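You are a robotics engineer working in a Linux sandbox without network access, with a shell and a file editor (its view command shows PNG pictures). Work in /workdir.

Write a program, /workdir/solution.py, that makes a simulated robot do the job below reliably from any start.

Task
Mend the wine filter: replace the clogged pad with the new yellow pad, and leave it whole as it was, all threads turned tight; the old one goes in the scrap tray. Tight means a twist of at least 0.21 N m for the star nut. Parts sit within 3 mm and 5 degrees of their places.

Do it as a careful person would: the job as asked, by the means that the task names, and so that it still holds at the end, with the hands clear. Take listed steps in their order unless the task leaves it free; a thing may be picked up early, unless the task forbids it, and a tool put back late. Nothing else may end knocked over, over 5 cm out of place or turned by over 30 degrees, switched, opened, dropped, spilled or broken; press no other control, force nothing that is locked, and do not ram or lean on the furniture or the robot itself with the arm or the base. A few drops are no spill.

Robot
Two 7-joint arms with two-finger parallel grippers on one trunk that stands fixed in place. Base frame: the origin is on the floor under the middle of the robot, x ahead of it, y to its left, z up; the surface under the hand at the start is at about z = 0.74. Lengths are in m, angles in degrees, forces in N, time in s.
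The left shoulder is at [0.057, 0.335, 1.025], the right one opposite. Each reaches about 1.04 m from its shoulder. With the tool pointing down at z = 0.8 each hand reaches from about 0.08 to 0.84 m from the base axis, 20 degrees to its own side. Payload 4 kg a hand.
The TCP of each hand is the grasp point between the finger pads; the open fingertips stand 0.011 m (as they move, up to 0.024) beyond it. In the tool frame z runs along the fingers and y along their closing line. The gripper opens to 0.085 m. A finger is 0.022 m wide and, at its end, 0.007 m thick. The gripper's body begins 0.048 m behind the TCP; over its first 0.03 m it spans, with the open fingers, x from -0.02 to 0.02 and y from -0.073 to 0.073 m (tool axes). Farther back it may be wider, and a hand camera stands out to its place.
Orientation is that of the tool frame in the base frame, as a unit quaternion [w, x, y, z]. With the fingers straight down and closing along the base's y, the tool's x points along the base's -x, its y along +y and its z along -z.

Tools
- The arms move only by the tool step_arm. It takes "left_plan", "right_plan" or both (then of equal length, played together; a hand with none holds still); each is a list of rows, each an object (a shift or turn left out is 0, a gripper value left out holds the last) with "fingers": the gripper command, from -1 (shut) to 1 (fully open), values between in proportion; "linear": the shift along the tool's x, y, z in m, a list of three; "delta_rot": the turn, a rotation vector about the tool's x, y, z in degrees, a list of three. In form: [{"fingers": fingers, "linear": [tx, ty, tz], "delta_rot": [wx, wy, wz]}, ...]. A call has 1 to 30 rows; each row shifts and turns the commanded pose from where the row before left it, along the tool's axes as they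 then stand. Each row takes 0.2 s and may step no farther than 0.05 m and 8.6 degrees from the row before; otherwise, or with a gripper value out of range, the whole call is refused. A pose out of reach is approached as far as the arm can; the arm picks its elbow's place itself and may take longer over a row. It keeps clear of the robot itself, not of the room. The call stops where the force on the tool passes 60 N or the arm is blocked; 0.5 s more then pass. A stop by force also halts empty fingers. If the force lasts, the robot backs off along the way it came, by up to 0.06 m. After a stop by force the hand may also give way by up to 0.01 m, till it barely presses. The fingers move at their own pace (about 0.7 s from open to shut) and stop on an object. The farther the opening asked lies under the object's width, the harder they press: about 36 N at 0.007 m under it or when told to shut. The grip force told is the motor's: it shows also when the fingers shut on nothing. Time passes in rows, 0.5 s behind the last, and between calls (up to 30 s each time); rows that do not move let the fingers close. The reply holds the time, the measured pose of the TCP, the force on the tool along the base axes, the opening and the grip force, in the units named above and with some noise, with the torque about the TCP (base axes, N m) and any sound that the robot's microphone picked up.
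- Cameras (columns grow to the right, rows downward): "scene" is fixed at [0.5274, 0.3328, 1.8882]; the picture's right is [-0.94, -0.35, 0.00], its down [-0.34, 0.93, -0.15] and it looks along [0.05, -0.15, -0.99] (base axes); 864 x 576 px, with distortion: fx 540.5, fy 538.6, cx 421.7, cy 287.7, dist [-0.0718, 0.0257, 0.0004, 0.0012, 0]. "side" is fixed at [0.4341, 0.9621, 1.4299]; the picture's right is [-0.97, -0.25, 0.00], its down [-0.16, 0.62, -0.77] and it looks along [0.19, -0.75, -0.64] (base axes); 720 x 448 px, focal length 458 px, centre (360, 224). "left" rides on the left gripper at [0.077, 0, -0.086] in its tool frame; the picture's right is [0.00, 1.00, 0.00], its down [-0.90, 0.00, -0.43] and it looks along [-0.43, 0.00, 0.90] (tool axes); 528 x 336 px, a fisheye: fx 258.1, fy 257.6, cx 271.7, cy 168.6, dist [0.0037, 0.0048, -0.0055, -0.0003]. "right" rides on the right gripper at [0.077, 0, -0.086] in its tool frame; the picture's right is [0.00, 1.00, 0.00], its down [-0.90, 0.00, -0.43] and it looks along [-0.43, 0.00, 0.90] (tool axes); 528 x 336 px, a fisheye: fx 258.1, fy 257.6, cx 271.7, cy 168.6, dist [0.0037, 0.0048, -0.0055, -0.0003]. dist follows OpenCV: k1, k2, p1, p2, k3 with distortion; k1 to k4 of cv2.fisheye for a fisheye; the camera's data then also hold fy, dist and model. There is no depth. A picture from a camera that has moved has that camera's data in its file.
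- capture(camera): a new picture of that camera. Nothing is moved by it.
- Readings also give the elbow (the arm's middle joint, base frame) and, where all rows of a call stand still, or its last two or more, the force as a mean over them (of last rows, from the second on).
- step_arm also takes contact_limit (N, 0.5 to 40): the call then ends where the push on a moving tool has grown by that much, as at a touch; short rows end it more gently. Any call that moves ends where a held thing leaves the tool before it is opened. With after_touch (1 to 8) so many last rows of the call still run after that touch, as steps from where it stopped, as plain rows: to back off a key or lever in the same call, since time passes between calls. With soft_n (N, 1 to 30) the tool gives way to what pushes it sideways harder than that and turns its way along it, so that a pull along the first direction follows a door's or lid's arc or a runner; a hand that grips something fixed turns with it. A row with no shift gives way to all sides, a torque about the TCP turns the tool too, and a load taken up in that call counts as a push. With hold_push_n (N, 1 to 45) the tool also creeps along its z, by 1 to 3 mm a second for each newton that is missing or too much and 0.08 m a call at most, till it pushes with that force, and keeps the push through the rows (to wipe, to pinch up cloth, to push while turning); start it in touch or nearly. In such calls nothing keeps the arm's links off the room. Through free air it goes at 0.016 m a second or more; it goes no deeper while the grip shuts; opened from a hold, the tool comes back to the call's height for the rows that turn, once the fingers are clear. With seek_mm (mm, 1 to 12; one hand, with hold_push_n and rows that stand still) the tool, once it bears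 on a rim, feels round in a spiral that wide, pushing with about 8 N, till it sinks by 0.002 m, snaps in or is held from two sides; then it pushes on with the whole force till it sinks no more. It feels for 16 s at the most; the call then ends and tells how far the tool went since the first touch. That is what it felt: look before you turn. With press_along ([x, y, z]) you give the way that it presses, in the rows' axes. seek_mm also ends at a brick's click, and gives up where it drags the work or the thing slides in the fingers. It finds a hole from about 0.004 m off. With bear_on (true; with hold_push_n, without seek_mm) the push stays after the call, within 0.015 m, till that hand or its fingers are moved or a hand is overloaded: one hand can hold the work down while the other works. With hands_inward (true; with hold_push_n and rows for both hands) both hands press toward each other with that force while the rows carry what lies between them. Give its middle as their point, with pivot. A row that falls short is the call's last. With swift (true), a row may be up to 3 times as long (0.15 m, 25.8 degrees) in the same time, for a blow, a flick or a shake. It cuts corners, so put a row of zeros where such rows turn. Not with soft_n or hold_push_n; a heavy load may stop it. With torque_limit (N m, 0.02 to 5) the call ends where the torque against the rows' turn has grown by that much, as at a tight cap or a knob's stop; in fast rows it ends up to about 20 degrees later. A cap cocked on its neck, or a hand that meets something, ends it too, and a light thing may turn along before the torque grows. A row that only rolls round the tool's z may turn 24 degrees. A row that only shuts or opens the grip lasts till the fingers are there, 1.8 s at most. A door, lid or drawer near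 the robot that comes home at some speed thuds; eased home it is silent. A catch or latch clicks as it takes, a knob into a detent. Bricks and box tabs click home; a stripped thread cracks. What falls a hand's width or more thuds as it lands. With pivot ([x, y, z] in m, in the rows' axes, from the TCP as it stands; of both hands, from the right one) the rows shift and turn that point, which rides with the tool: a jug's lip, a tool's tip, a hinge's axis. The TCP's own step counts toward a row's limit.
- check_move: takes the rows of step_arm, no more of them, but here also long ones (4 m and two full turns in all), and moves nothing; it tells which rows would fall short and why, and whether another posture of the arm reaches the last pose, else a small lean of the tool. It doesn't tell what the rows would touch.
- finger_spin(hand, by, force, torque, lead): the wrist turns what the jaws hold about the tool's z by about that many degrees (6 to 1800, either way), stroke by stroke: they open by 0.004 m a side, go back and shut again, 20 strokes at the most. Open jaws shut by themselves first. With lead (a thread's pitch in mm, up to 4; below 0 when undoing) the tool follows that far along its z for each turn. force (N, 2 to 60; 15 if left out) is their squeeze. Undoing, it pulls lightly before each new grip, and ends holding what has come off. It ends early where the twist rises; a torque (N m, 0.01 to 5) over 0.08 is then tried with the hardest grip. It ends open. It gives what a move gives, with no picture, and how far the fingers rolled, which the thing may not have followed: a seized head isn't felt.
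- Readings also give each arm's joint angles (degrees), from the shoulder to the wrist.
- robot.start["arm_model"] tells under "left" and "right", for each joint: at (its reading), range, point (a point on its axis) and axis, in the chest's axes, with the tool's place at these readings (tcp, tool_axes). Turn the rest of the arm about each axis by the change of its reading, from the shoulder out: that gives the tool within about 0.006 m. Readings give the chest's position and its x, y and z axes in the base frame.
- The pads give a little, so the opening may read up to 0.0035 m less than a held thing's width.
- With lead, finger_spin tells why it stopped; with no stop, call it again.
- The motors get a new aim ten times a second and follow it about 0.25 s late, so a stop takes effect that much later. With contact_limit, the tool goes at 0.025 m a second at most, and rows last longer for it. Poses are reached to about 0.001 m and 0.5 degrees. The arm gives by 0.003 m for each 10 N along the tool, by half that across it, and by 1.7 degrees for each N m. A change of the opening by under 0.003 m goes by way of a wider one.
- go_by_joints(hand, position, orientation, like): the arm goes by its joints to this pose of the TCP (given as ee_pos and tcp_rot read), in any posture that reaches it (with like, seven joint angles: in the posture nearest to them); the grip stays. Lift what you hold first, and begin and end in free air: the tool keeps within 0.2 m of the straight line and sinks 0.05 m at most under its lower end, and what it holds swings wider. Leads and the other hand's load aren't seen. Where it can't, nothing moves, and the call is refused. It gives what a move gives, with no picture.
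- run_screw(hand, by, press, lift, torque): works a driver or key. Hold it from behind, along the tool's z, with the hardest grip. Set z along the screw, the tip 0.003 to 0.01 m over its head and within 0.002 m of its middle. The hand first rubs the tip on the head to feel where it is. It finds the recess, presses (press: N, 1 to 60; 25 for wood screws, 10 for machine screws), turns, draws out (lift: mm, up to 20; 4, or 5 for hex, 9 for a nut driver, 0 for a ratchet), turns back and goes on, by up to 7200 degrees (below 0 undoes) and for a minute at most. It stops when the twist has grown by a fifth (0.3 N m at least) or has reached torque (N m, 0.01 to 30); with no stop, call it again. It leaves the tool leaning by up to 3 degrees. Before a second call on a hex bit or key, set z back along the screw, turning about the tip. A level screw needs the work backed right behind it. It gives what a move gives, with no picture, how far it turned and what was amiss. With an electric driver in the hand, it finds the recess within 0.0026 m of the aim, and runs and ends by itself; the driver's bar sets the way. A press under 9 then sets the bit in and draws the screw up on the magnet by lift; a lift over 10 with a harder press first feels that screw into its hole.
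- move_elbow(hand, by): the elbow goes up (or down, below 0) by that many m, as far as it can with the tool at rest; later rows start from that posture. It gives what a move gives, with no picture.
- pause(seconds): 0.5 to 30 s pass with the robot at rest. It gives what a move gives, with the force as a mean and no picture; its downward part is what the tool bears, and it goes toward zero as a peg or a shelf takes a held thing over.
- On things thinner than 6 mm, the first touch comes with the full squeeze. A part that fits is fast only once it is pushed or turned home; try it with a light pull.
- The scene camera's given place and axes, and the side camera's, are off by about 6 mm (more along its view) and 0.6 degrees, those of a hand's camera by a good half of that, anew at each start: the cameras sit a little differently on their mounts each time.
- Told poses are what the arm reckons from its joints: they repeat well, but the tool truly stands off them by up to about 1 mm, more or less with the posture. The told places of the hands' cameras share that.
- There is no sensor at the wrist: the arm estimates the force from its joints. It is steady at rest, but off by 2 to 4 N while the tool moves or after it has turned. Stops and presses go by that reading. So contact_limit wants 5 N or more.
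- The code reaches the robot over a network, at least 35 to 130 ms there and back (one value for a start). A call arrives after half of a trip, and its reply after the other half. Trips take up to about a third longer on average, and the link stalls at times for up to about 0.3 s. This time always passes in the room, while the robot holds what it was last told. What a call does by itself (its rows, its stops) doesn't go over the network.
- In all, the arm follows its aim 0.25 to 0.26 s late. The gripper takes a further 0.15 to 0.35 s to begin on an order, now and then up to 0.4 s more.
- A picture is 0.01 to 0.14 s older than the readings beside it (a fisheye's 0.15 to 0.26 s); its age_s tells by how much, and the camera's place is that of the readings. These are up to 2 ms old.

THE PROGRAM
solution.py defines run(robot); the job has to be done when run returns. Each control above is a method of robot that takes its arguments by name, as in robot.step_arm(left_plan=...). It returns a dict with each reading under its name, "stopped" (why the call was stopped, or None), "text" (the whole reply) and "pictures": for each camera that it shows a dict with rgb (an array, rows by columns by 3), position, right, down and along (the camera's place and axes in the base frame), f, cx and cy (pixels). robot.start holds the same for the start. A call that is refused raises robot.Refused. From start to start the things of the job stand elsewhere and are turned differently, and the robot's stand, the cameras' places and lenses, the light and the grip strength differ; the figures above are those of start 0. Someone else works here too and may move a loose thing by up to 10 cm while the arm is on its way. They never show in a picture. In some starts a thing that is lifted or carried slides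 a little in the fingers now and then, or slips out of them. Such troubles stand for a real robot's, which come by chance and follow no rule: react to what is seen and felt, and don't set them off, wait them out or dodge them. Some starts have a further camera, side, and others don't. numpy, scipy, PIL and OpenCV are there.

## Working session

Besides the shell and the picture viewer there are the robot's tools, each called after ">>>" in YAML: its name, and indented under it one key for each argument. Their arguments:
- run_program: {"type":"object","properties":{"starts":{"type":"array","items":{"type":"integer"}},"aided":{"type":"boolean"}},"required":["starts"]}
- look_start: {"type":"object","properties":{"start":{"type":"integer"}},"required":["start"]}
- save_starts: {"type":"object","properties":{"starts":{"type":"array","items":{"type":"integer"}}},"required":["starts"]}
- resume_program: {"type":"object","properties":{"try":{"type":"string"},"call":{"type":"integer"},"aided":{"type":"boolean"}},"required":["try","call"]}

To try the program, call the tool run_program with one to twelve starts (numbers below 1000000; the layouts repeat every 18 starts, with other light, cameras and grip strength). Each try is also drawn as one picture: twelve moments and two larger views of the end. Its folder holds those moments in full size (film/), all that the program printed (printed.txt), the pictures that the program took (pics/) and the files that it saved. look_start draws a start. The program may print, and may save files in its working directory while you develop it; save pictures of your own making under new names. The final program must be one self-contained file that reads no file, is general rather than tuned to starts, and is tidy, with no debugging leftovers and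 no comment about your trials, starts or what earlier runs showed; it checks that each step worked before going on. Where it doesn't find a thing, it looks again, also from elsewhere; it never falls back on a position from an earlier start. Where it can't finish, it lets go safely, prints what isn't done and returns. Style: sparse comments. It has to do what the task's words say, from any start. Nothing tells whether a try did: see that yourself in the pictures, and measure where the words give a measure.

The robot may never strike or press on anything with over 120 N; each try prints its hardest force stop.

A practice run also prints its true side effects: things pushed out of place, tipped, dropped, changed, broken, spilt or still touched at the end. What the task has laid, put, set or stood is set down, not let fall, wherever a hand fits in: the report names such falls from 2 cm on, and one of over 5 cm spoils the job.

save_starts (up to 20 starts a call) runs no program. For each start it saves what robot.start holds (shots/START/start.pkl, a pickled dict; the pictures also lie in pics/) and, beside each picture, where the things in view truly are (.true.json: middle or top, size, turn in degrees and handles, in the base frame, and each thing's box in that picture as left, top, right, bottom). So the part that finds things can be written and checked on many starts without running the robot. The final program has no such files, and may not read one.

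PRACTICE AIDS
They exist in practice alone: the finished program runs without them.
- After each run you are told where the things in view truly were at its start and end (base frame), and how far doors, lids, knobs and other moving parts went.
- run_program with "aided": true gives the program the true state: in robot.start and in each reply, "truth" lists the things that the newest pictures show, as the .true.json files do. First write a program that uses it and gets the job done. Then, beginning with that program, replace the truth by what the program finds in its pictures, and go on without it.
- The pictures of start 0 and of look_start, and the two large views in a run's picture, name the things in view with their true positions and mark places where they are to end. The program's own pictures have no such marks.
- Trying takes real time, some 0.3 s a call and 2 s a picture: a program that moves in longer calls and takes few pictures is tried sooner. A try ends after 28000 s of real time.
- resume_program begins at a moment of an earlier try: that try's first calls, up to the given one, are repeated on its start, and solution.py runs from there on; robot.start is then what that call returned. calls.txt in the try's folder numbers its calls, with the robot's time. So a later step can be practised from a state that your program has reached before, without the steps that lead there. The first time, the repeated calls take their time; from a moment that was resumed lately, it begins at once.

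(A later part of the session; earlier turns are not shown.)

>>> run_program:
  starts: [400,401,402,403,404,405,406,407,408,409,410,413]
  aided: false

```text
start 400: the program ran to its end; ended at 877 s after 496 calls; force stops 0; side effects: none; picture: runs/038_start400/film.png
truly, at the start (base frame, m): filter base middle [0.645, 0.164, 0.78], turned -121.0 degrees; yellow pad middle [0.575, 0.457, 0.764], turned -80.0 degrees; red filter plate middle [0.657, 0.157, 0.786], turned -121.0 degrees; white pad middle [0.657, 0.157, 0.794], turned -121.0 degrees; filter head middle [0.657, 0.157, 0.832], turned -121.0 degrees; star nut middle [0.693, 0.217, 0.821], turned -121.0 degrees; star nut middle [0.62, 0.098, 0.821], turned -121.0 degrees; clogged pad middle [0.657, 0.157, 0.778], turned -121.0 degrees; scrap top [0.584, -0.141, 0.744], turned -97.0 degrees; scrap tray middle [0.584, -0.141, 0.751], turned -97.0 degrees
truly, at the end (base frame, m): filter base middle [0.645, 0.165, 0.78], turned -121.0 degrees; yellow pad middle [0.656, 0.157, 0.778], turned -121.0 degrees; red filter plate middle [0.656, 0.157, 0.786], turned -122.0 degrees; white pad middle [0.656, 0.158, 0.794], turned -122.0 degrees; filter head middle [0.656, 0.156, 0.832], turned -122.0 degrees; star nut middle [0.693, 0.217, 0.821], turned 125.0 degrees; star nut middle [0.62, 0.098, 0.821], turned 82.0 degrees; clogged pad middle [0.587, -0.141, 0.746], turned -97.0 degrees; scrap top [0.585, -0.142, 0.744], turned -97.0 degrees; muslin middle [0.4, -0.533, 0.759], its own corners [[0.305, -0.573, 0.741], [0.348, -0.5, 0.741], [0.453, -0.509, 0.741], [0.394, -0.604, 0.742]], 23% lying open; blue glass cloth middle [0.575, -0.557, 0.76], its own corners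 [[0.573, -0.56, 0.741], [0.619, -0.44, 0.758], [0.627, -0.485, 0.771], [0.477, -0.613, 0.741]], 22% lying open; pad board middle [0.649, 0.469, 0.751], turned -80.0 degrees
The filter is mended.

start 401: the program ran to its end; ended at 894 s after 495 calls; force stops 0; side effects: none; picture: runs/038_start401/film.png
truly, at the start (base frame, m): filter base middle [0.644, 0.177, 0.78], turned -112.0 degrees; yellow pad middle [0.609, 0.46, 0.764], turned -87.0 degrees; red filter plate middle [0.656, 0.172, 0.786], turned -112.0 degrees; white pad middle [0.656, 0.172, 0.794], turned -112.0 degrees; filter head middle [0.656, 0.172, 0.832], turned -112.0 degrees; star nut middle [0.682, 0.237, 0.821], turned -112.0 degrees; star nut middle [0.631, 0.107, 0.821], turned -112.0 degrees; clogged pad middle [0.656, 0.172, 0.778], turned -112.0 degrees; scrap top [0.625, -0.166, 0.744], turned -108.0 degrees; scrap tray middle [0.625, -0.166, 0.751], turned -108.0 degrees; pad board middle [0.684, 0.464, 0.751], turned -87.0 degrees
truly, at the end (base frame, m): filter base middle [0.644, 0.177, 0.78], turned -112.0 degrees; yellow pad middle [0.657, 0.173, 0.778], turned -111.0 degrees; red filter plate middle [0.656, 0.172, 0.786], turned -112.0 degrees; white pad middle [0.655, 0.172, 0.794], turned -112.0 degrees; filter head middle [0.656, 0.171, 0.832], turned -112.0 degrees; star nut middle [0.682, 0.237, 0.821], turned 137.0 degrees; star nut middle [0.63, 0.107, 0.821], turned 89.0 degrees; clogged pad middle [0.618, -0.154, 0.746], turned -108.0 degrees; scrap top [0.626, -0.168, 0.744], turned -108.0 degrees; muslin middle [0.4, -0.533, 0.759], its own corners [[0.305, -0.573, 0.741], [0.348, -0.5, 0.741], [0.453, -0.508, 0.741], [0.394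, -0.604, 0.742]], 23% lying open; blue glass cloth middle [0.576, -0.557, 0.76], its own corners [[0.573, -0.56, 0.741], [0.62, -0.44, 0.758], [0.628, -0.485, 0.771], [0.477, -0.613, 0.741]], 22% lying open; pad board middle [0.684, 0.464, 0.751], turned -87.0 degrees
The filter is mended.

start 402: the program ran to its end; ended at 890 s after 499 calls; force stops 0; side effects: none; picture: runs/038_start402/film.png
truly, at the start (base frame, m): filter base middle [0.657, 0.109, 0.78], turned -93.0 degrees; yellow pad middle [0.541, 0.392, 0.764], turned -81.0 degrees; red filter plate middle [0.671, 0.108, 0.786], turned -93.0 degrees; white pad middle [0.671, 0.108, 0.794], turned -93.0 degrees; filter head middle [0.671, 0.108, 0.832], turned -93.0 degrees; star nut middle [0.674, 0.178, 0.821], turned -93.0 degrees; star nut middle [0.667, 0.038, 0.821], turned -93.0 degrees; clogged pad middle [0.671, 0.108, 0.778], turned -93.0 degrees; scrap top [0.554, -0.174, 0.744], turned -104.0 degrees; scrap tray middle [0.554, -0.174, 0.751], turned -104.0 degrees
truly, at the end (base frame, m): filter base middle [0.657, 0.109, 0.78], turned -93.0 degrees; yellow pad middle [0.671, 0.108, 0.778], turned -93.0 degrees; red filter plate middle [0.671, 0.108, 0.786], turned -93.0 degrees; white pad middle [0.671, 0.107, 0.794], turned -93.0 degrees; filter head middle [0.672, 0.107, 0.832], turned -93.0 degrees; star nut middle [0.674, 0.178, 0.821], turned 128.0 degrees; star nut middle [0.668, 0.038, 0.821], turned 90.0 degrees; clogged pad middle [0.555, -0.175, 0.746], turned -104.0 degrees; scrap top [0.554, -0.175, 0.744], turned -104.0 degrees; muslin middle [0.35, -0.583, 0.759], its own corners [[0.255, -0.623, 0.741], [0.298, -0.55, 0.741],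 [0.403, -0.558, 0.741], [0.344, -0.654, 0.742]], 23% lying open; blue glass cloth middle [0.526, -0.607, 0.76], its own corners [[0.523, -0.61, 0.741], [0.57, -0.49, 0.758], [0.578, -0.535, 0.771], [0.427, -0.663, 0.741]], 22% lying open; pad board middle [0.615, 0.404, 0.751], turned -81.0 degrees
Starting the step again: the filter head has slipped.
Starting the step again: the filter head has slipped.
The filter is mended.

start 403: the program ran to its end; ended at 892 s after 484 calls; force stops 0; side effects: none; picture: runs/038_start403/film.png
truly, at the start (base frame, m): filter base middle [0.583, 0.125, 0.78], turned -119.0 degrees; yellow pad middle [0.551, 0.432, 0.764], turned -98.0 degrees; red filter plate middle [0.595, 0.118, 0.786], turned -119.0 degrees; white pad middle [0.595, 0.118, 0.794], turned -119.0 degrees; filter head middle [0.595, 0.118, 0.832], turned -119.0 degrees; star nut middle [0.629, 0.18, 0.821], turned -119.0 degrees; star nut middle [0.562, 0.057, 0.821], turned -119.0 degrees; clogged pad middle [0.595, 0.118, 0.778], turned -119.0 degrees; scrap top [0.549, -0.188, 0.744], turned -87.0 degrees; scrap tray middle [0.549, -0.188, 0.751], turned -87.0 degrees
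truly, at the end (base frame, m): filter base middle [0.583, 0.125, 0.78], turned -119.0 degrees; yellow pad middle [0.594, 0.118, 0.778], turned -119.0 degrees; red filter plate middle [0.594, 0.118, 0.786], turned -118.0 degrees; white pad middle [0.595, 0.119, 0.794], turned -119.0 degrees; filter head middle [0.595, 0.117, 0.832], turned -118.0 degrees; star nut middle [0.628, 0.18, 0.821], turned 136.0 degrees; star nut middle [0.561, 0.057, 0.821], turned 81.0 degrees; clogged pad middle [0.549, -0.188, 0.746], turned -87.0 degrees; scrap top [0.55, -0.189, 0.744], turned -87.0 degrees; muslin middle [0.35, -0.583, 0.759], its own corners [[0.255, -0.623, 0.741], [0.298, -0.55, 0.741], [0.403, -0.559, 0.741], [0.344, -0.654, 0.742]], 23% lying open; blue glass cloth middle [0.525, -0.607, 0.76], its own corners [[0.523, -0.61, 0.741], [0.569, -0.49, 0.758], [0.577, -0.535, 0.771], [0.427, -0.663, 0.741]], 22% lying open; pad board middle [0.625, 0.422, 0.751], turned -98.0 degrees
The filter is mended.

start 404: the program ran to its end; ended at 870 s after 490 calls; force stops 0; side effects: none; picture: runs/038_start404/film.png
truly, at the start (base frame, m): filter base middle [0.657, 0.109, 0.78], turned -94.0 degrees; yellow pad middle [0.527, 0.379, 0.764], turned -87.0 degrees; red filter plate middle [0.67, 0.108, 0.786], turned -94.0 degrees; white pad middle [0.67, 0.108, 0.794], turned -94.0 degrees; filter head middle [0.67, 0.108, 0.832], turned -94.0 degrees; star nut middle [0.674, 0.178, 0.821], turned -94.0 degrees; star nut middle [0.666, 0.038, 0.821], turned -94.0 degrees; clogged pad middle [0.67, 0.108, 0.778], turned -94.0 degrees; scrap top [0.57, -0.172, 0.744], turned -98.0 degrees; scrap tray middle [0.57, -0.172, 0.751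], turned -98.0 degrees; pad board middle [0.602, 0.383, 0.751], turned -87.0 degrees
truly, at the end (base frame, m): filter base middle [0.656, 0.109, 0.78], turned -94.0 degrees; yellow pad middle [0.669, 0.107, 0.778], turned -94.0 degrees; red filter plate middle [0.671, 0.107, 0.786], turned -94.0 degrees; white pad middle [0.67, 0.108, 0.794], turned -94.0 degrees; filter head middle [0.67, 0.107, 0.832], turned -93.0 degrees; star nut middle [0.675, 0.178, 0.821], turned 126.0 degrees; star nut middle [0.665, 0.038, 0.821], turned 83.0 degrees; clogged pad middle [0.567, -0.174, 0.746], turned -99.0 degrees; scrap top [0.57, -0.172, 0.744], turned -98.0 degrees; muslin middle [0.35, -0.583, 0.759], its own corners [[0.255, -0.623, 0.741], [0.298, -0.55, 0.741], [0.403, -0.558, 0.741], [0.344, -0.654, 0.742]], 23% lying open; blue glass cloth middle [0.526, -0.607, 0.76], its own corners [[0.523, -0.61, 0.741], [0.57, -0.49, 0.758], [0.578, -0.535, 0.771], [0.427, -0.663, 0.741]], 22% lying open; pad board middle [0.602, 0.383, 0.751], turned -87.0 degrees
The filter is mended.

start 405: the program ran to its end; ended at 920 s after 496 calls; force stops 0; side effects: none; picture: runs/038_start405/film.png
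truly, at the start (base frame, m): filter base middle [0.672, 0.172, 0.78], turned -113.0 degrees; yellow pad middle [0.593, 0.443, 0.764], turned -86.0 degrees; red filter plate middle [0.684, 0.167, 0.786], turned -113.0 degrees; white pad middle [0.684, 0.167, 0.794], turned -113.0 degrees; filter head middle [0.684, 0.167, 0.832], turned -113.0 degrees; star nut middle [0.712, 0.231, 0.821], turned -113.0 degrees; star nut middle [0.656, 0.102, 0.821], turned -113.0 degrees; clogged pad middle [0.684, 0.167, 0.778], turned -113.0 degrees; scrap top [0.584, -0.122, 0.744], turned -77.0 degrees; scrap tray middle [0.584, -0.122, 0.751], turned -77.0 degrees; pad board middle [0.667, 0.448, 0.751], turned -86.0 degrees
truly, at the end (base frame, m): filter base middle [0.671, 0.172, 0.78], turned -113.0 degrees; yellow pad middle [0.685, 0.167, 0.778], turned -114.0 degrees; red filter plate middle [0.684, 0.166, 0.786], turned -113.0 degrees; white pad middle [0.683, 0.167, 0.794], turned -113.0 degrees; filter head middle [0.684, 0.165, 0.832], turned -113.0 degrees; star nut middle [0.711, 0.231, 0.821], turned 125.0 degrees; star nut middle [0.656, 0.102, 0.821], turned 97.0 degrees; clogged pad middle [0.588, -0.119, 0.746], turned -77.0 degrees; scrap top [0.584, -0.122, 0.744], turned -77.0 degrees; muslin middle [0.4, -0.533, 0.759], its own corners [[0.305, -0.573, 0.741], [0.348, -0.5, 0.741], [0.453, -0.509, 0.741], [0.394, -0.604, 0.742]], 23% lying open; blue glass cloth middle [0.575, -0.557, 0.76], its own corners [[0.573, -0.56, 0.741], [0.619, -0.44, 0.758], [0.627, -0.485, 0.771], [0.477, -0.613, 0.741]], 22% lying open; pad board middle [0.667, 0.448, 0.751], turned -86.0 degrees
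Starting the step again: the red plate has slipped.
The filter is mended.

start 406: the program ran to its end; ended at 880 s after 488 calls; force stops 0; side effects: none; picture: runs/038_start406/film.png
truly, at the start (base frame, m): filter base middle [0.693, 0.165, 0.78], turned -93.0 degrees; yellow pad middle [0.578, 0.477, 0.764], turned -102.0 degrees; red filter plate middle [0.706, 0.165, 0.786], turned -93.0 degrees; white pad middle [0.706, 0.165, 0.794], turned -93.0 degrees; filter head middle [0.706, 0.165, 0.832], turned -93.0 degrees; star nut middle [0.709, 0.235, 0.821], turned -93.0 degrees; star nut middle [0.703, 0.095, 0.821], turned -93.0 degrees; clogged pad middle [0.706, 0.165, 0.778], turned -93.0 degrees; scrap top [0.581, -0.154, 0.744], turned -68.0 degrees
truly, at the end (base frame, m): filter base middle [0.693, 0.165, 0.78], turned -93.0 degrees; yellow pad middle [0.707, 0.165, 0.778], turned -93.0 degrees; red filter plate middle [0.706, 0.164, 0.786], turned -93.0 degrees; white pad middle [0.705, 0.164, 0.794], turned -93.0 degrees; filter head middle [0.707, 0.164, 0.832], turned -92.0 degrees; star nut middle [0.709, 0.235, 0.821], turned 132.0 degrees; star nut middle [0.703, 0.095, 0.821], turned 104.0 degrees; clogged pad middle [0.58, -0.153, 0.746], turned -69.0 degrees; scrap top [0.582, -0.155, 0.744], turned -69.0 degrees; muslin middle [0.4, -0.533, 0.759], its own corners [[0.305, -0.573, 0.741], [0.348, -0.5, 0.741], [0.453, -0.508, 0.741], [0.394, -0.604, 0.742]], 23% lying open; blue glass cloth middle [0.576, -0.557, 0.76], its own corners [[0.573, -0.56, 0.741], [0.62, -0.44, 0.758], [0.628, -0.485, 0.771], [0.477, -0.613, 0.741]], 22% lying open; pad board middle [0.651, 0.461, 0.751], turned -102.0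 degrees
The filter is mended.

start 407: the program ran to its end; ended at 998 s after 561 calls; force stops 0; side effects: none; picture: runs/038_start407/film.png
truly, at the start (base frame, m): filter base middle [0.663, 0.17, 0.78], turned -115.0 degrees; yellow pad middle [0.519, 0.47, 0.764], turned -91.0 degrees; red filter plate middle [0.675, 0.164, 0.786], turned -115.0 degrees; white pad middle [0.675, 0.164, 0.794], turned -115.0 degrees; filter head middle [0.675, 0.164, 0.832], turned -115.0 degrees; star nut middle [0.705, 0.227, 0.821], turned -115.0 degrees; star nut middle [0.646, 0.101, 0.821], turned -115.0 degrees; clogged pad middle [0.675, 0.164, 0.778], turned -115.0 degrees; scrap top [0.531, -0.149, 0.744], turned -94.0 degrees; scrap tray middle [0.531, -0.149, 0.751], turned -94.0 degrees
truly, at the end (base frame, m): filter base middle [0.663, 0.169, 0.78], turned -115.0 degrees; yellow pad middle [0.675, 0.165, 0.778], turned -115.0 degrees; red filter plate middle [0.675, 0.163, 0.786], turned -116.0 degrees; white pad middle [0.676, 0.163, 0.794], turned -115.0 degrees; filter head middle [0.675, 0.162, 0.832], turned -115.0 degrees; star nut middle [0.705, 0.227, 0.821], turned 129.0 degrees; star nut middle [0.646, 0.1, 0.821], turned 129.0 degrees; clogged pad middle [0.533, -0.148, 0.746], turned -94.0 degrees; scrap top [0.531, -0.149, 0.744], turned -94.0 degrees; muslin middle [0.35, -0.533, 0.759], its own corners [[0.255, -0.573, 0.741], [0.298, -0.5, 0.741], [0.403, -0.508, 0.741], [0.344, -0.604, 0.742]], 23% lying open; blue glass cloth middle [0.526, -0.557, 0.76], its own corners [[0.523, -0.56, 0.741], [0.57, -0.44, 0.758], [0.578, -0.485, 0.771], [0.427, -0.613, 0.741]], 22% lying open; pad board middle [0.594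, 0.47, 0.751], turned -91.0 degrees
Starting the step again: the red plate has slipped.
Starting the step again: the red plate has slipped.
The filter is mended.

start 408: the program ran to its end; ended at 900 s after 524 calls; force stops 0; side effects: none; picture: runs/038_start408/film.png
truly, at the start (base frame, m): filter base middle [0.616, 0.153, 0.78], turned -71.0 degrees; yellow pad middle [0.602, 0.496, 0.764], turned -91.0 degrees; red filter plate middle [0.629, 0.158, 0.786], turned -71.0 degrees; white pad middle [0.629, 0.158, 0.794], turned -71.0 degrees; filter head middle [0.629, 0.158, 0.832], turned -71.0 degrees; star nut middle [0.605, 0.224, 0.821], turned -71.0 degrees; star nut middle [0.652, 0.092, 0.821], turned -71.0 degrees; clogged pad middle [0.629, 0.158, 0.778], turned -71.0 degrees; scrap top [0.616, -0.141, 0.744], turned -102.0 degrees; scrap tray middle [0.616, -0.141, 0.751], turned -102.0 degrees
truly, at the end (base frame, m): filter base middle [0.616, 0.153, 0.78], turned -71.0 degrees; yellow pad middle [0.63, 0.157, 0.778], turned -71.0 degrees; red filter plate middle [0.629, 0.157, 0.786], turned -71.0 degrees; white pad middle [0.63, 0.158, 0.794], turned -71.0 degrees; filter head middle [0.63, 0.157, 0.832], turned -71.0 degrees; star nut middle [0.606, 0.224, 0.821], turned 146.0 degrees; star nut middle [0.652, 0.092, 0.821], turned 94.0 degrees; clogged pad middle [0.617, -0.143, 0.746], turned -102.0 degrees; scrap top [0.618, -0.142, 0.744], turned -102.0 degrees; muslin middle [0.4, -0.533, 0.759], its own corners [[0.305, -0.573, 0.741], [0.348, -0.5, 0.741], [0.453, -0.509, 0.741], [0.394, -0.604, 0.742]], 23% lying open; blue glass cloth middle [0.575, -0.557, 0.76], its own corners [[0.573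, -0.56, 0.741], [0.619, -0.44, 0.758], [0.627, -0.485, 0.771], [0.477, -0.613, 0.741]], 22% lying open; pad board middle [0.677, 0.495, 0.751], turned -91.0 degrees
The filter is mended.

start 409: the program ran to its end; ended at 829 s after 480 calls; force stops 0; side effects: none; picture: runs/038_start409/film.png
truly, at the start (base frame, m): filter base middle [0.615, 0.199, 0.78], turned -86.0 degrees; yellow pad middle [0.592, 0.45, 0.764], turned -87.0 degrees; red filter plate middle [0.628, 0.2, 0.786], turned -86.0 degrees; white pad middle [0.628, 0.2, 0.794], turned -86.0 degrees; filter head middle [0.628, 0.2, 0.832], turned -86.0 degrees; star nut middle [0.624, 0.27, 0.821], turned -86.0 degrees; star nut middle [0.633, 0.13, 0.821], turned -86.0 degrees; clogged pad middle [0.628, 0.2, 0.778], turned -86.0 degrees; scrap top [0.607, -0.16, 0.744], turned -82.0 degrees; scrap tray middle [0.607, -0.16, 0.751], turned -82.0 degrees; pad board middle [0.667, 0.453, 0.751], turned -87.0 degrees
truly, at the end (base frame, m): filter base middle [0.615, 0.199, 0.78], turned -86.0 degrees; yellow pad middle [0.627, 0.2, 0.778], turned -87.0 degrees; red filter plate middle [0.628, 0.199, 0.786], turned -86.0 degrees; white pad middle [0.627, 0.199, 0.794], turned -86.0 degrees; filter head middle [0.629, 0.199, 0.832], turned -86.0 degrees; star nut middle [0.624, 0.27, 0.821], turned 149.0 degrees; star nut middle [0.633, 0.13, 0.821], turned 96.0 degrees; clogged pad middle [0.608, -0.16, 0.746], turned -82.0 degrees; scrap top [0.607, -0.161, 0.744], turned -82.0 degrees; muslin middle [0.4, -0.533, 0.759], its own corners [[0.305, -0.573, 0.741], [0.348, -0.5, 0.741], [0.453, -0.508, 0.741], [0.394, -0.604, 0.742]], 23% lying open; blue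 glass cloth middle [0.576, -0.557, 0.76], its own corners [[0.573, -0.56, 0.741], [0.62, -0.44, 0.758], [0.628, -0.485, 0.771], [0.477, -0.613, 0.741]], 22% lying open; pad board middle [0.667, 0.453, 0.751], turned -87.0 degrees
The filter is mended.

start 410: the program ran to its end; ended at 932 s after 524 calls; force stops 0; side effects: none; picture: runs/038_start410/film.png
truly, at the start (base frame, m): filter base middle [0.629, 0.163, 0.78], turned -52.0 degrees; yellow pad middle [0.572, 0.464, 0.764], turned -83.0 degrees; red filter plate middle [0.64, 0.171, 0.786], turned -52.0 degrees; white pad middle [0.64, 0.171, 0.794], turned -52.0 degrees; filter head middle [0.64, 0.171, 0.832], turned -52.0 degrees; star nut middle [0.597, 0.226, 0.821], turned -52.0 degrees; star nut middle [0.683, 0.116, 0.821], turned -52.0 degrees; clogged pad middle [0.64, 0.171, 0.778], turned -52.0 degrees; scrap top [0.593, -0.147, 0.744], turned -79.0 degrees; scrap tray middle [0.593, -0.147, 0.751], turned -79.0 degrees; pad board middle [0.646, 0.474, 0.751], turned -83.0 degrees
truly, at the end (base frame, m): filter base middle [0.629, 0.163, 0.78], turned -52.0 degrees; yellow pad middle [0.638, 0.171, 0.778], turned -52.0 degrees; red filter plate middle [0.638, 0.171, 0.786], turned -52.0 degrees; white pad middle [0.638, 0.172, 0.794], turned -52.0 degrees; filter head middle [0.639, 0.17, 0.832], turned -52.0 degrees; star nut middle [0.596, 0.226, 0.821], turned -168.0 degrees; star nut middle [0.683, 0.116, 0.821], turned 78.0 degrees; clogged pad middle [0.593, -0.147, 0.746], turned -80.0 degrees; scrap top [0.593, -0.148, 0.744], turned -79.0 degrees; muslin middle [0.4, -0.533, 0.759], its own corners [[0.305, -0.573, 0.741], [0.348, -0.5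, 0.741], [0.453, -0.509, 0.741], [0.394, -0.604, 0.742]], 23% lying open; blue glass cloth middle [0.575, -0.557, 0.76], its own corners [[0.573, -0.56, 0.741], [0.619, -0.44, 0.758], [0.627, -0.485, 0.771], [0.477, -0.613, 0.741]], 22% lying open; pad board middle [0.646, 0.474, 0.751], turned -83.0 degrees
The filter is mended.

start 413: the program ran to its end; ended at 869 s after 496 calls; force stops 0; side effects: none; picture: runs/038_start413/film.png
truly, at the start (base frame, m): filter base middle [0.514, 0.14, 0.78], turned -103.0 degrees; yellow pad middle [0.536, 0.455, 0.764], turned -97.0 degrees; red filter plate middle [0.527, 0.137, 0.786], turned -103.0 degrees; white pad middle [0.527, 0.137, 0.794], turned -103.0 degrees; filter head middle [0.527, 0.137, 0.832], turned -103.0 degrees; star nut middle [0.543, 0.205, 0.821], turned -103.0 degrees; star nut middle [0.511, 0.069, 0.821], turned -103.0 degrees; clogged pad middle [0.527, 0.137, 0.778], turned -103.0 degrees; scrap top [0.556, -0.183, 0.744], turned -86.0 degrees; scrap tray middle [0.556, -0.183, 0.751], turned -86.0 degrees
truly, at the end (base frame, m): filter base middle [0.514, 0.14, 0.78], turned -103.0 degrees; yellow pad middle [0.527, 0.137, 0.778], turned -103.0 degrees; red filter plate middle [0.526, 0.136, 0.786], turned -103.0 degrees; white pad middle [0.526, 0.136, 0.794], turned -104.0 degrees; filter head middle [0.527, 0.136, 0.832], turned -103.0 degrees; star nut middle [0.543, 0.205, 0.821], turned 138.0 degrees; star nut middle [0.511, 0.069, 0.821], turned 76.0 degrees; clogged pad middle [0.554, -0.183, 0.746], turned -86.0 degrees; scrap top [0.556, -0.184, 0.744], turned -86.0 degrees; muslin middle [0.35, -0.583, 0.759], its own corners [[0.255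, -0.623, 0.741], [0.298, -0.55, 0.741], [0.403, -0.559, 0.741], [0.344, -0.654, 0.742]], 23% lying open; blue glass cloth middle [0.525, -0.607, 0.76], its own corners [[0.523, -0.61, 0.741], [0.569, -0.49, 0.758], [0.577, -0.535, 0.771], [0.427, -0.663, 0.741]], 22% lying open; pad board middle [0.61, 0.446, 0.751], turned -97.0 degrees
The filter is mended.
```

```bash
cd /workdir && cmp solution.py dev/fallback_038.py && echo same && wc -l solution.py && python3 -m py_compile solution.py && grep -nE "open\(|truth|pickle|imwrite|\.save\(" solution.py | head; for s in 402 405 407; do echo "== $s"; ls runs/038_start$s; cat runs/038_start$s/printed.txt | tail -30; done
```

```text
same
1576 solution.py
== 402
calls.txt
film
film.png
pics
printed.txt
solution.py
Starting the step again: the filter head has slipped.
Starting the step again: the filter head has slipped.
The filter is mended.
== 405
calls.txt
film
film.png
pics
printed.txt
solution.py
Starting the step again: the red plate has slipped.
The filter is mended.
== 407
calls.txt
film
film.png
pics
printed.txt
solution.py
Starting the step again: the red plate has slipped.
Starting the step again: the red plate has slipped.
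The filter is mended.
```

```bash
cd /workdir && for s in 402 405 407; do echo "== $s"; grep -niE "thud|slip|left the|leaves|sound|fell|crack" runs/038_start$s/calls.txt | head -20; wc -l runs/038_start$s/calls.txt; done; head -5 runs/038_start402/calls.txt
```

```text
== 402
499 runs/038_start402/calls.txt
== 405
496 runs/038_start405/calls.txt
== 407
561 runs/038_start407/calls.txt
1 4.3 s step_arm
2 9.2 s go_by_joints
3 12.7 s step_arm
4 13.8 s pause
5 13.8 s capture
```

View /workdir/runs/038_start402/film.png

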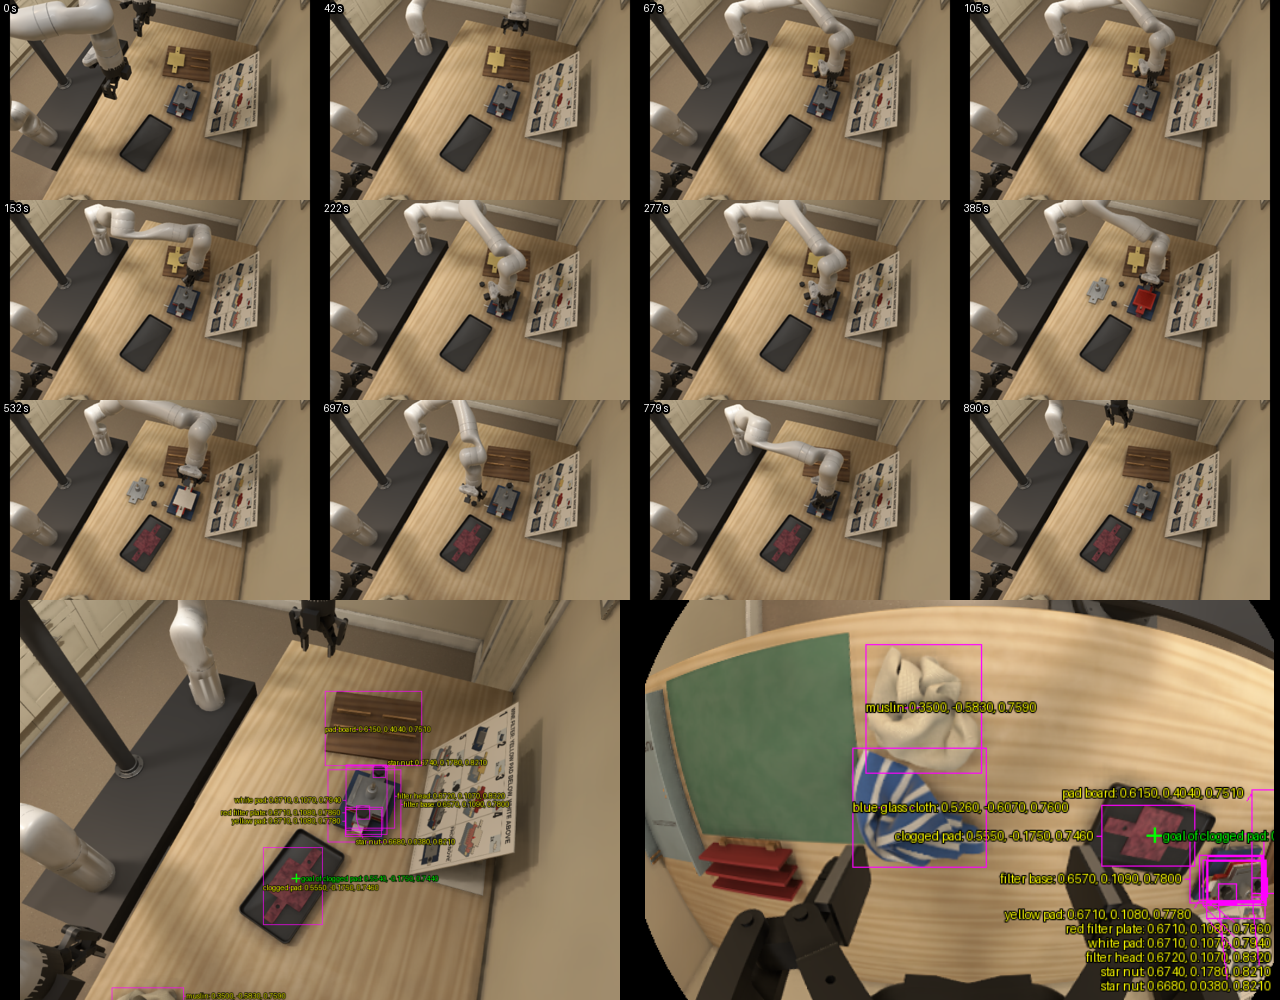

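```bash
cd /workdir && grep -n "has slipped" -B12 -A4 solution.py | head -150
```

```text
781-            view = view.without([(self.held, view.tool @ self.in_hand)])
782-        self.view = view
783-        return view
784-
785-    def check_grip(self):
786-        hand, part = self.hand, self.held
787-        if part and hand.opening < self.girth - 0.0065:
788-            hand.grip(0)
789-            self.girth, self.doubt = hand.opening, SLIDE
790-            if hand.opening < 0.003:
791-                self.where[part] = levelled(hand.pose @ self.in_hand, TABLE)
792-                self.lost, self.held = part, None
793:            raise Slipped(f"the {part.name} has slipped")
794-
795-    def refit(self, view):
796-        part, fits = self.held, []
797-        slides = (0, 0.005, 0.012, 0.02, 0.03, 0.04) if part is HEAD else (0, 0.005)
```

```bash
cd /workdir && for r in $(ls runs | cut -d_ -f1 | sort -u); do n=$(ls -d runs/${r}_* | wc -l); if [ $n -ge 10 ]; then ok=$(grep -l "The filter is mended" runs/${r}_*/printed.txt | wc -l); echo "run $r: $ok/$n  ($(ls -d runs/${r}_* | sed 's/.*start//' | tr '\n' ' '))"; for d in runs/${r}_*; do if ! grep -q "The filter is mended" $d/printed.txt; then echo "   $d: $(tail -2 $d/printed.txt | cut -c1-200 | tr '\n' '|')"; fi; done; fi; done
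```

```text
run 013: 0/10  (0 1 16 3 4 5 6 7 8 9 )
   runs/013_start0: END 1379.210685491562|
   runs/013_start1: END 1286.254723072052|
   runs/013_start16: END 1412.5811989307404|
   runs/013_start3: END 1439.4049155712128|
   runs/013_start4: The filter head has slipped out of the fingers.|FAILED 3 take off the head Trouble('the filter head cannot be made out')|
   runs/013_start5: END 1342.7028632164001|
   runs/013_start6: The clogged pad has slipped out of the fingers.|END 1282.7399821281433|
   runs/013_start7: The filter head has slipped out of the fingers.|FAILED 10 fit the head Trouble('the filter head does not go onto the studs')|
   runs/013_start8: END 1080.4407994747162|
   runs/013_start9: END 1418.0828320980072|
run 020: 0/12  (0 10 11 12 13 14 15 17 2 4 5 7 )
   runs/020_start0: Starting the step again: the white pad has slipped.|END 1532.466099023819|
   runs/020_start10: END 1450.7390232086182|
   runs/020_start11: FAILED 6 put the clogged pad in the scrap tray Trouble('the clogged pad does not go into the tray')|
   runs/020_start12: END 1584.9237122535706|
   runs/020_start13: END 1557.3330600261688|
   runs/020_start14: END 1476.6919422149658|
   runs/020_start15: END 1593.7202870845795|
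   runs/020_start17: FAILED 4 take off the white pad Trouble('the white pad cannot be picked up')|
   runs/020_start2: END 1437.8349089622498|
   runs/020_start4: FAILED 6 put the clogged pad in the scrap tray Trouble('the clogged pad does not go into the tray')|
   runs/020_start5: FAILED 7 fit the yellow pad Trouble('the yellow pad does not go onto the studs')|
   runs/020_start7: Starting the step again: the white pad has slipped.|END 1662.1522176265717|
run 021: 0/12  (11 15 17 19 20 21 24 26 27 34 4 5 )
   runs/021_start11: END 1436.4192707538605|
   runs/021_start15: Starting the step again: the white pad has slipped.|END 1381.3492543697357|
   runs/021_start17: END 1374.5910489559174|
   runs/021_start19: END 1428.0559611320496|
   runs/021_start20: FAILED 6 put the clogged pad in the scrap tray Trouble('the scrap tray cannot be made out')|
   runs/021_start21: END 1391.9588072299957|
   runs/021_start24: Starting the step again: the clogged pad has slipped.|END 1465.966625213623|
   runs/021_start26: END 1526.5123636722565|
   runs/021_start27: END 1451.9047720432281|
   runs/021_start34: END 1376.9371619224548|
   runs/021_start4: FAILED 12 screw on the second nut Trouble('the second star nut cannot be picked up')|
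   runs/021_start5: END 1350.7919194698334|
run 022: 0/12  (20 36 37 39 4 41 43 46 48 49 50 53 )
   runs/022_start20: Starting the step again: the second star nut has slipped.|FAILED 2 take off the second nut Trouble('the hand cannot get where it is needed')|
   runs/022_start36: Starting the step again: the second star nut has slipped.|FAILED 12 screw on the second nut Trouble('the second star nut cannot be picked up')|
   runs/022_start37: Starting the step again: the second star nut has slipped.|END 2091.5059628486633|
   runs/022_start39: Starting the step again: the second star nut has slipped.|FAILED 12 screw on the second nut Trouble('the second star nut cannot be made out')|
   runs/022_start4: Starting the step again: the second star nut has slipped.|END 2448.010496377945|
   runs/022_start41: Starting the step again: the first star nut has slipped.|END 1832.061365365982|
   runs/022_start43: Starting the step again: the first star nut has slipped.|FAILED 11 screw on the first nut Trouble('the hand cannot get where it is needed')|
   runs/022_start46: drop second star nut (702.9 94.9 832.1|-111.30 t0.8)|END 2022.839069366455|
   runs/022_start48: Starting the step again: the white pad has slipped.|FAILED 9 fit the white pad Trouble('the white pad cannot be picked up')|
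   runs/022_start49: Starting the step again: the first star nut has slipped.|FAILED 1 take off the first nut Trouble('the first star nut cannot be picked up')|
   runs/022_start50: Starting the step again: the second star nut has slipped.|END 2005.2722082138062|
   runs/022_start53: Starting the step again: the white pad has slipped.|FAILED 9 fit the white pad Trouble('the hand cannot get where it is needed')|
run 023: 9/12  (100 101 102 103 104 105 106 107 108 109 110 111 )
   runs/023_start102: Stopped, as the filter cannot be measured. Not done: measure the filter; take off the first nut; take off the second nut; take off the head; take off the white pad; take off the red plate; put the clo|
   runs/023_start106: Stopped, as the yellow pad cannot be found. Not done: fit the yellow pad; fit the red plate; fit the white pad; fit the head; screw on the first nut; screw on the second nut; tighten the nuts; check t|
   runs/023_start107: Starting the step again: the white pad has slipped.|Stopped, as the white pad cannot be picked up. Not done: fit the white pad; fit the head; screw on the first nut; screw on the second nut; tighten the nuts; check the filter.|
run 025: 0/12  (102 106 107 20 36 39 43 48 49 53 55 56 )
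   runs/025_start102: FAILED 0 measure the filter TypeError("can't multiply sequence by non-int of type 'numpy.bool'")|
   runs/025_start106: FAILED 0 measure the filter TypeError("can't multiply sequence by non-int of type 'numpy.bool'")|
   runs/025_start107: FAILED 0 measure the filter TypeError("can't multiply sequence by non-int of type 'numpy.bool'")|
   runs/025_start20: FAILED 0 measure the filter TypeError("can't multiply sequence by non-int of type 'numpy.bool'")|
   runs/025_start36: FAILED 0 measure the filter TypeError("can't multiply sequence by non-int of type 'numpy.bool'")|
   runs/025_start39: FAILED 0 measure the filter TypeError("can't multiply sequence by non-int of type 'numpy.bool'")|
   runs/025_start43: FAILED 0 measure the filter TypeError("can't multiply sequence by non-int of type 'numpy.bool'")|
   runs/025_start48: FAILED 0 measure the filter TypeError("can't multiply sequence by non-int of type 'numpy.bool'")|
   runs/025_start49: FAILED 0 measure the filter TypeError("can't multiply sequence by non-int of type 'numpy.bool'")|
   runs/025_start53: FAILED 0 measure the filter TypeError("can't multiply sequence by non-int of type 'numpy.bool'")|
   runs/025_start55: FAILED 0 measure the filter TypeError("can't multiply sequence by non-int of type 'numpy.bool'")|
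   runs/025_start56: FAILED 0 measure the filter TypeError("can't multiply sequence by non-int of type 'numpy.bool'")|
run 027: 0/12  (102 106 107 20 36 39 43 48 49 53 55 56 )
   runs/027_start102: Starting the step again: the first star nut has slipped.|END 1563.0692863464355|
   runs/027_start106: Starting the step again: the second star nut has slipped.|FAILED 2 take off the second nut Trouble('the second star nut cannot be picked up')|
   runs/027_start107: Starting the step again: the first star nut has slipped.|FAILED 1 take off the first nut Trouble('the first star nut cannot be made out')|
   runs/027_start20: Starting the step again: the second star nut has slipped.|END 2125.23317527771|
   runs/027_start36: Starting the step again: the second star nut has slipped.|END 2016.5803825855255|
   runs/027_start39: Starting the step again: the yellow pad has slipped.|END 1781.457059621811|
   runs/027_start43: Starting the step again: the second star nut has slipped.|END 1718.6399722099304|
   runs/027_start48: Starting the step again: the second star nut has slipped.|END 1853.4325754642487|
   runs/027_start49: Starting the step again: the yellow pad has slipped.|END 1728.63689494133|
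   runs/027_start53: Starting the step again: the second star nut has slipped.|END 1762.0417687892914|
   runs/027_start55: Starting the step again: the second star nut has slipped.|END 1607.5306370258331|
   runs/027_start56: Starting the step again: the red plate has slipped.|END 1598.8991854190826|
run 028: 11/12  (200 201 202 203 204 205 206 207 208 209 210 211 )
   runs/028_start203: Starting the step again: the white pad has slipped.|Stopped, as row 1 steps farther than a row can; nothing moved. Not done: screw on the second nut; tighten the nuts; check the filter.|
run 033: 0/12  (203 57 58 59 60 61 62 63 64 65 68 69 )
   runs/033_start203: Starting the step again: the second star nut has slipped.|END 1647.534841299057|
   runs/033_start57: Starting the step again: the first star nut has slipped.|FAILED 1 take off the first nut Trouble('the first star nut cannot be made out')|
   runs/033_start58: Starting the step again: the second star nut has slipped.|END 1787.0364863872528|
   runs/033_start59: Starting the step again: the second star nut has slipped.|END 2782.4641406536102|
   runs/033_start60: Starting the step again: the second star nut has slipped.|END 2247.5903553962708|
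   runs/033_start61: Starting the step again: the first star nut has slipped.|END 2103.2330508232117|
   runs/033_start62: Starting the step again: the second star nut has slipped.|END 1602.2509956359863|
   runs/033_start63: Starting the step again: the second star nut has slipped.|END 2248.562407016754|
   runs/033_start64: Starting the step again: the first star nut has slipped.|FAILED 11 screw on the first nut Trouble('the first star nut cannot be picked up')|
   runs/033_start65: Starting the step again: the first star nut has slipped.|END 2257.5180644989014|
   runs/033_start68: drop second star nut (682.7 115.6 832.6|-79.55 t0.9)|END 1533.3915975093842|
   runs/033_start69: Starting the step again: the second star nut has slipped.|FAILED 2 take off the second nut Trouble('the second star nut cannot be picked up')|
run 035: 11/12  (300 301 302 303 304 305 306 307 308 309 310 311 )
   runs/035_start305: Stopped, as the thread of the second star nut does not take. Not done: screw on the second nut; tighten the nuts; check the filter.|
run 036: 0/12  (203 305 57 64 69 70 71 72 73 74 75 76 )
   runs/036_start203: Starting the step again: the first star nut has slipped.|END 1962.2999260425568|
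   runs/036_start305: Starting the step again: the first star nut has slipped.|END 2521.9928958415985|
   runs/036_start57: Starting the step again: the first star nut has slipped.|END 2571.7473459243774|
   runs/036_start64: Starting the step again: the second star nut has slipped.|END 2713.6303515434265|
   runs/036_start69: Starting the step again: the first star nut has slipped.|FAILED 1 take off the first nut Trouble('the first star nut cannot be made out')|
   runs/036_start70: Starting the step again: the first star nut has slipped.|END 2036.2759008407593|
   runs/036_start71: Starting the step again: the second star nut has slipped.|FAILED 12 screw on the second nut Trouble('the second star nut cannot be picked up')|
   runs/036_start72: Starting the step again: the red plate has slipped.|END 1861.9561975002289|
   runs/036_start73: Starting the step again: the second star nut has slipped.|END 2346.991974592209|
   runs/036_start74: Starting the step again: the second star nut has slipped.|FAILED 5 take off the red plate Trouble('there is no room for the red plate')|
   runs/036_start75: Starting the step again: the second star nut has slipped.|END 2384.5909168720245|
   runs/036_start76: Starting the step again: the second star nut has slipped.|END 2052.4406793117523|
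run 038: 12/12  (400 401 402 403 404 405 406 407 408 409 410 413 )
```

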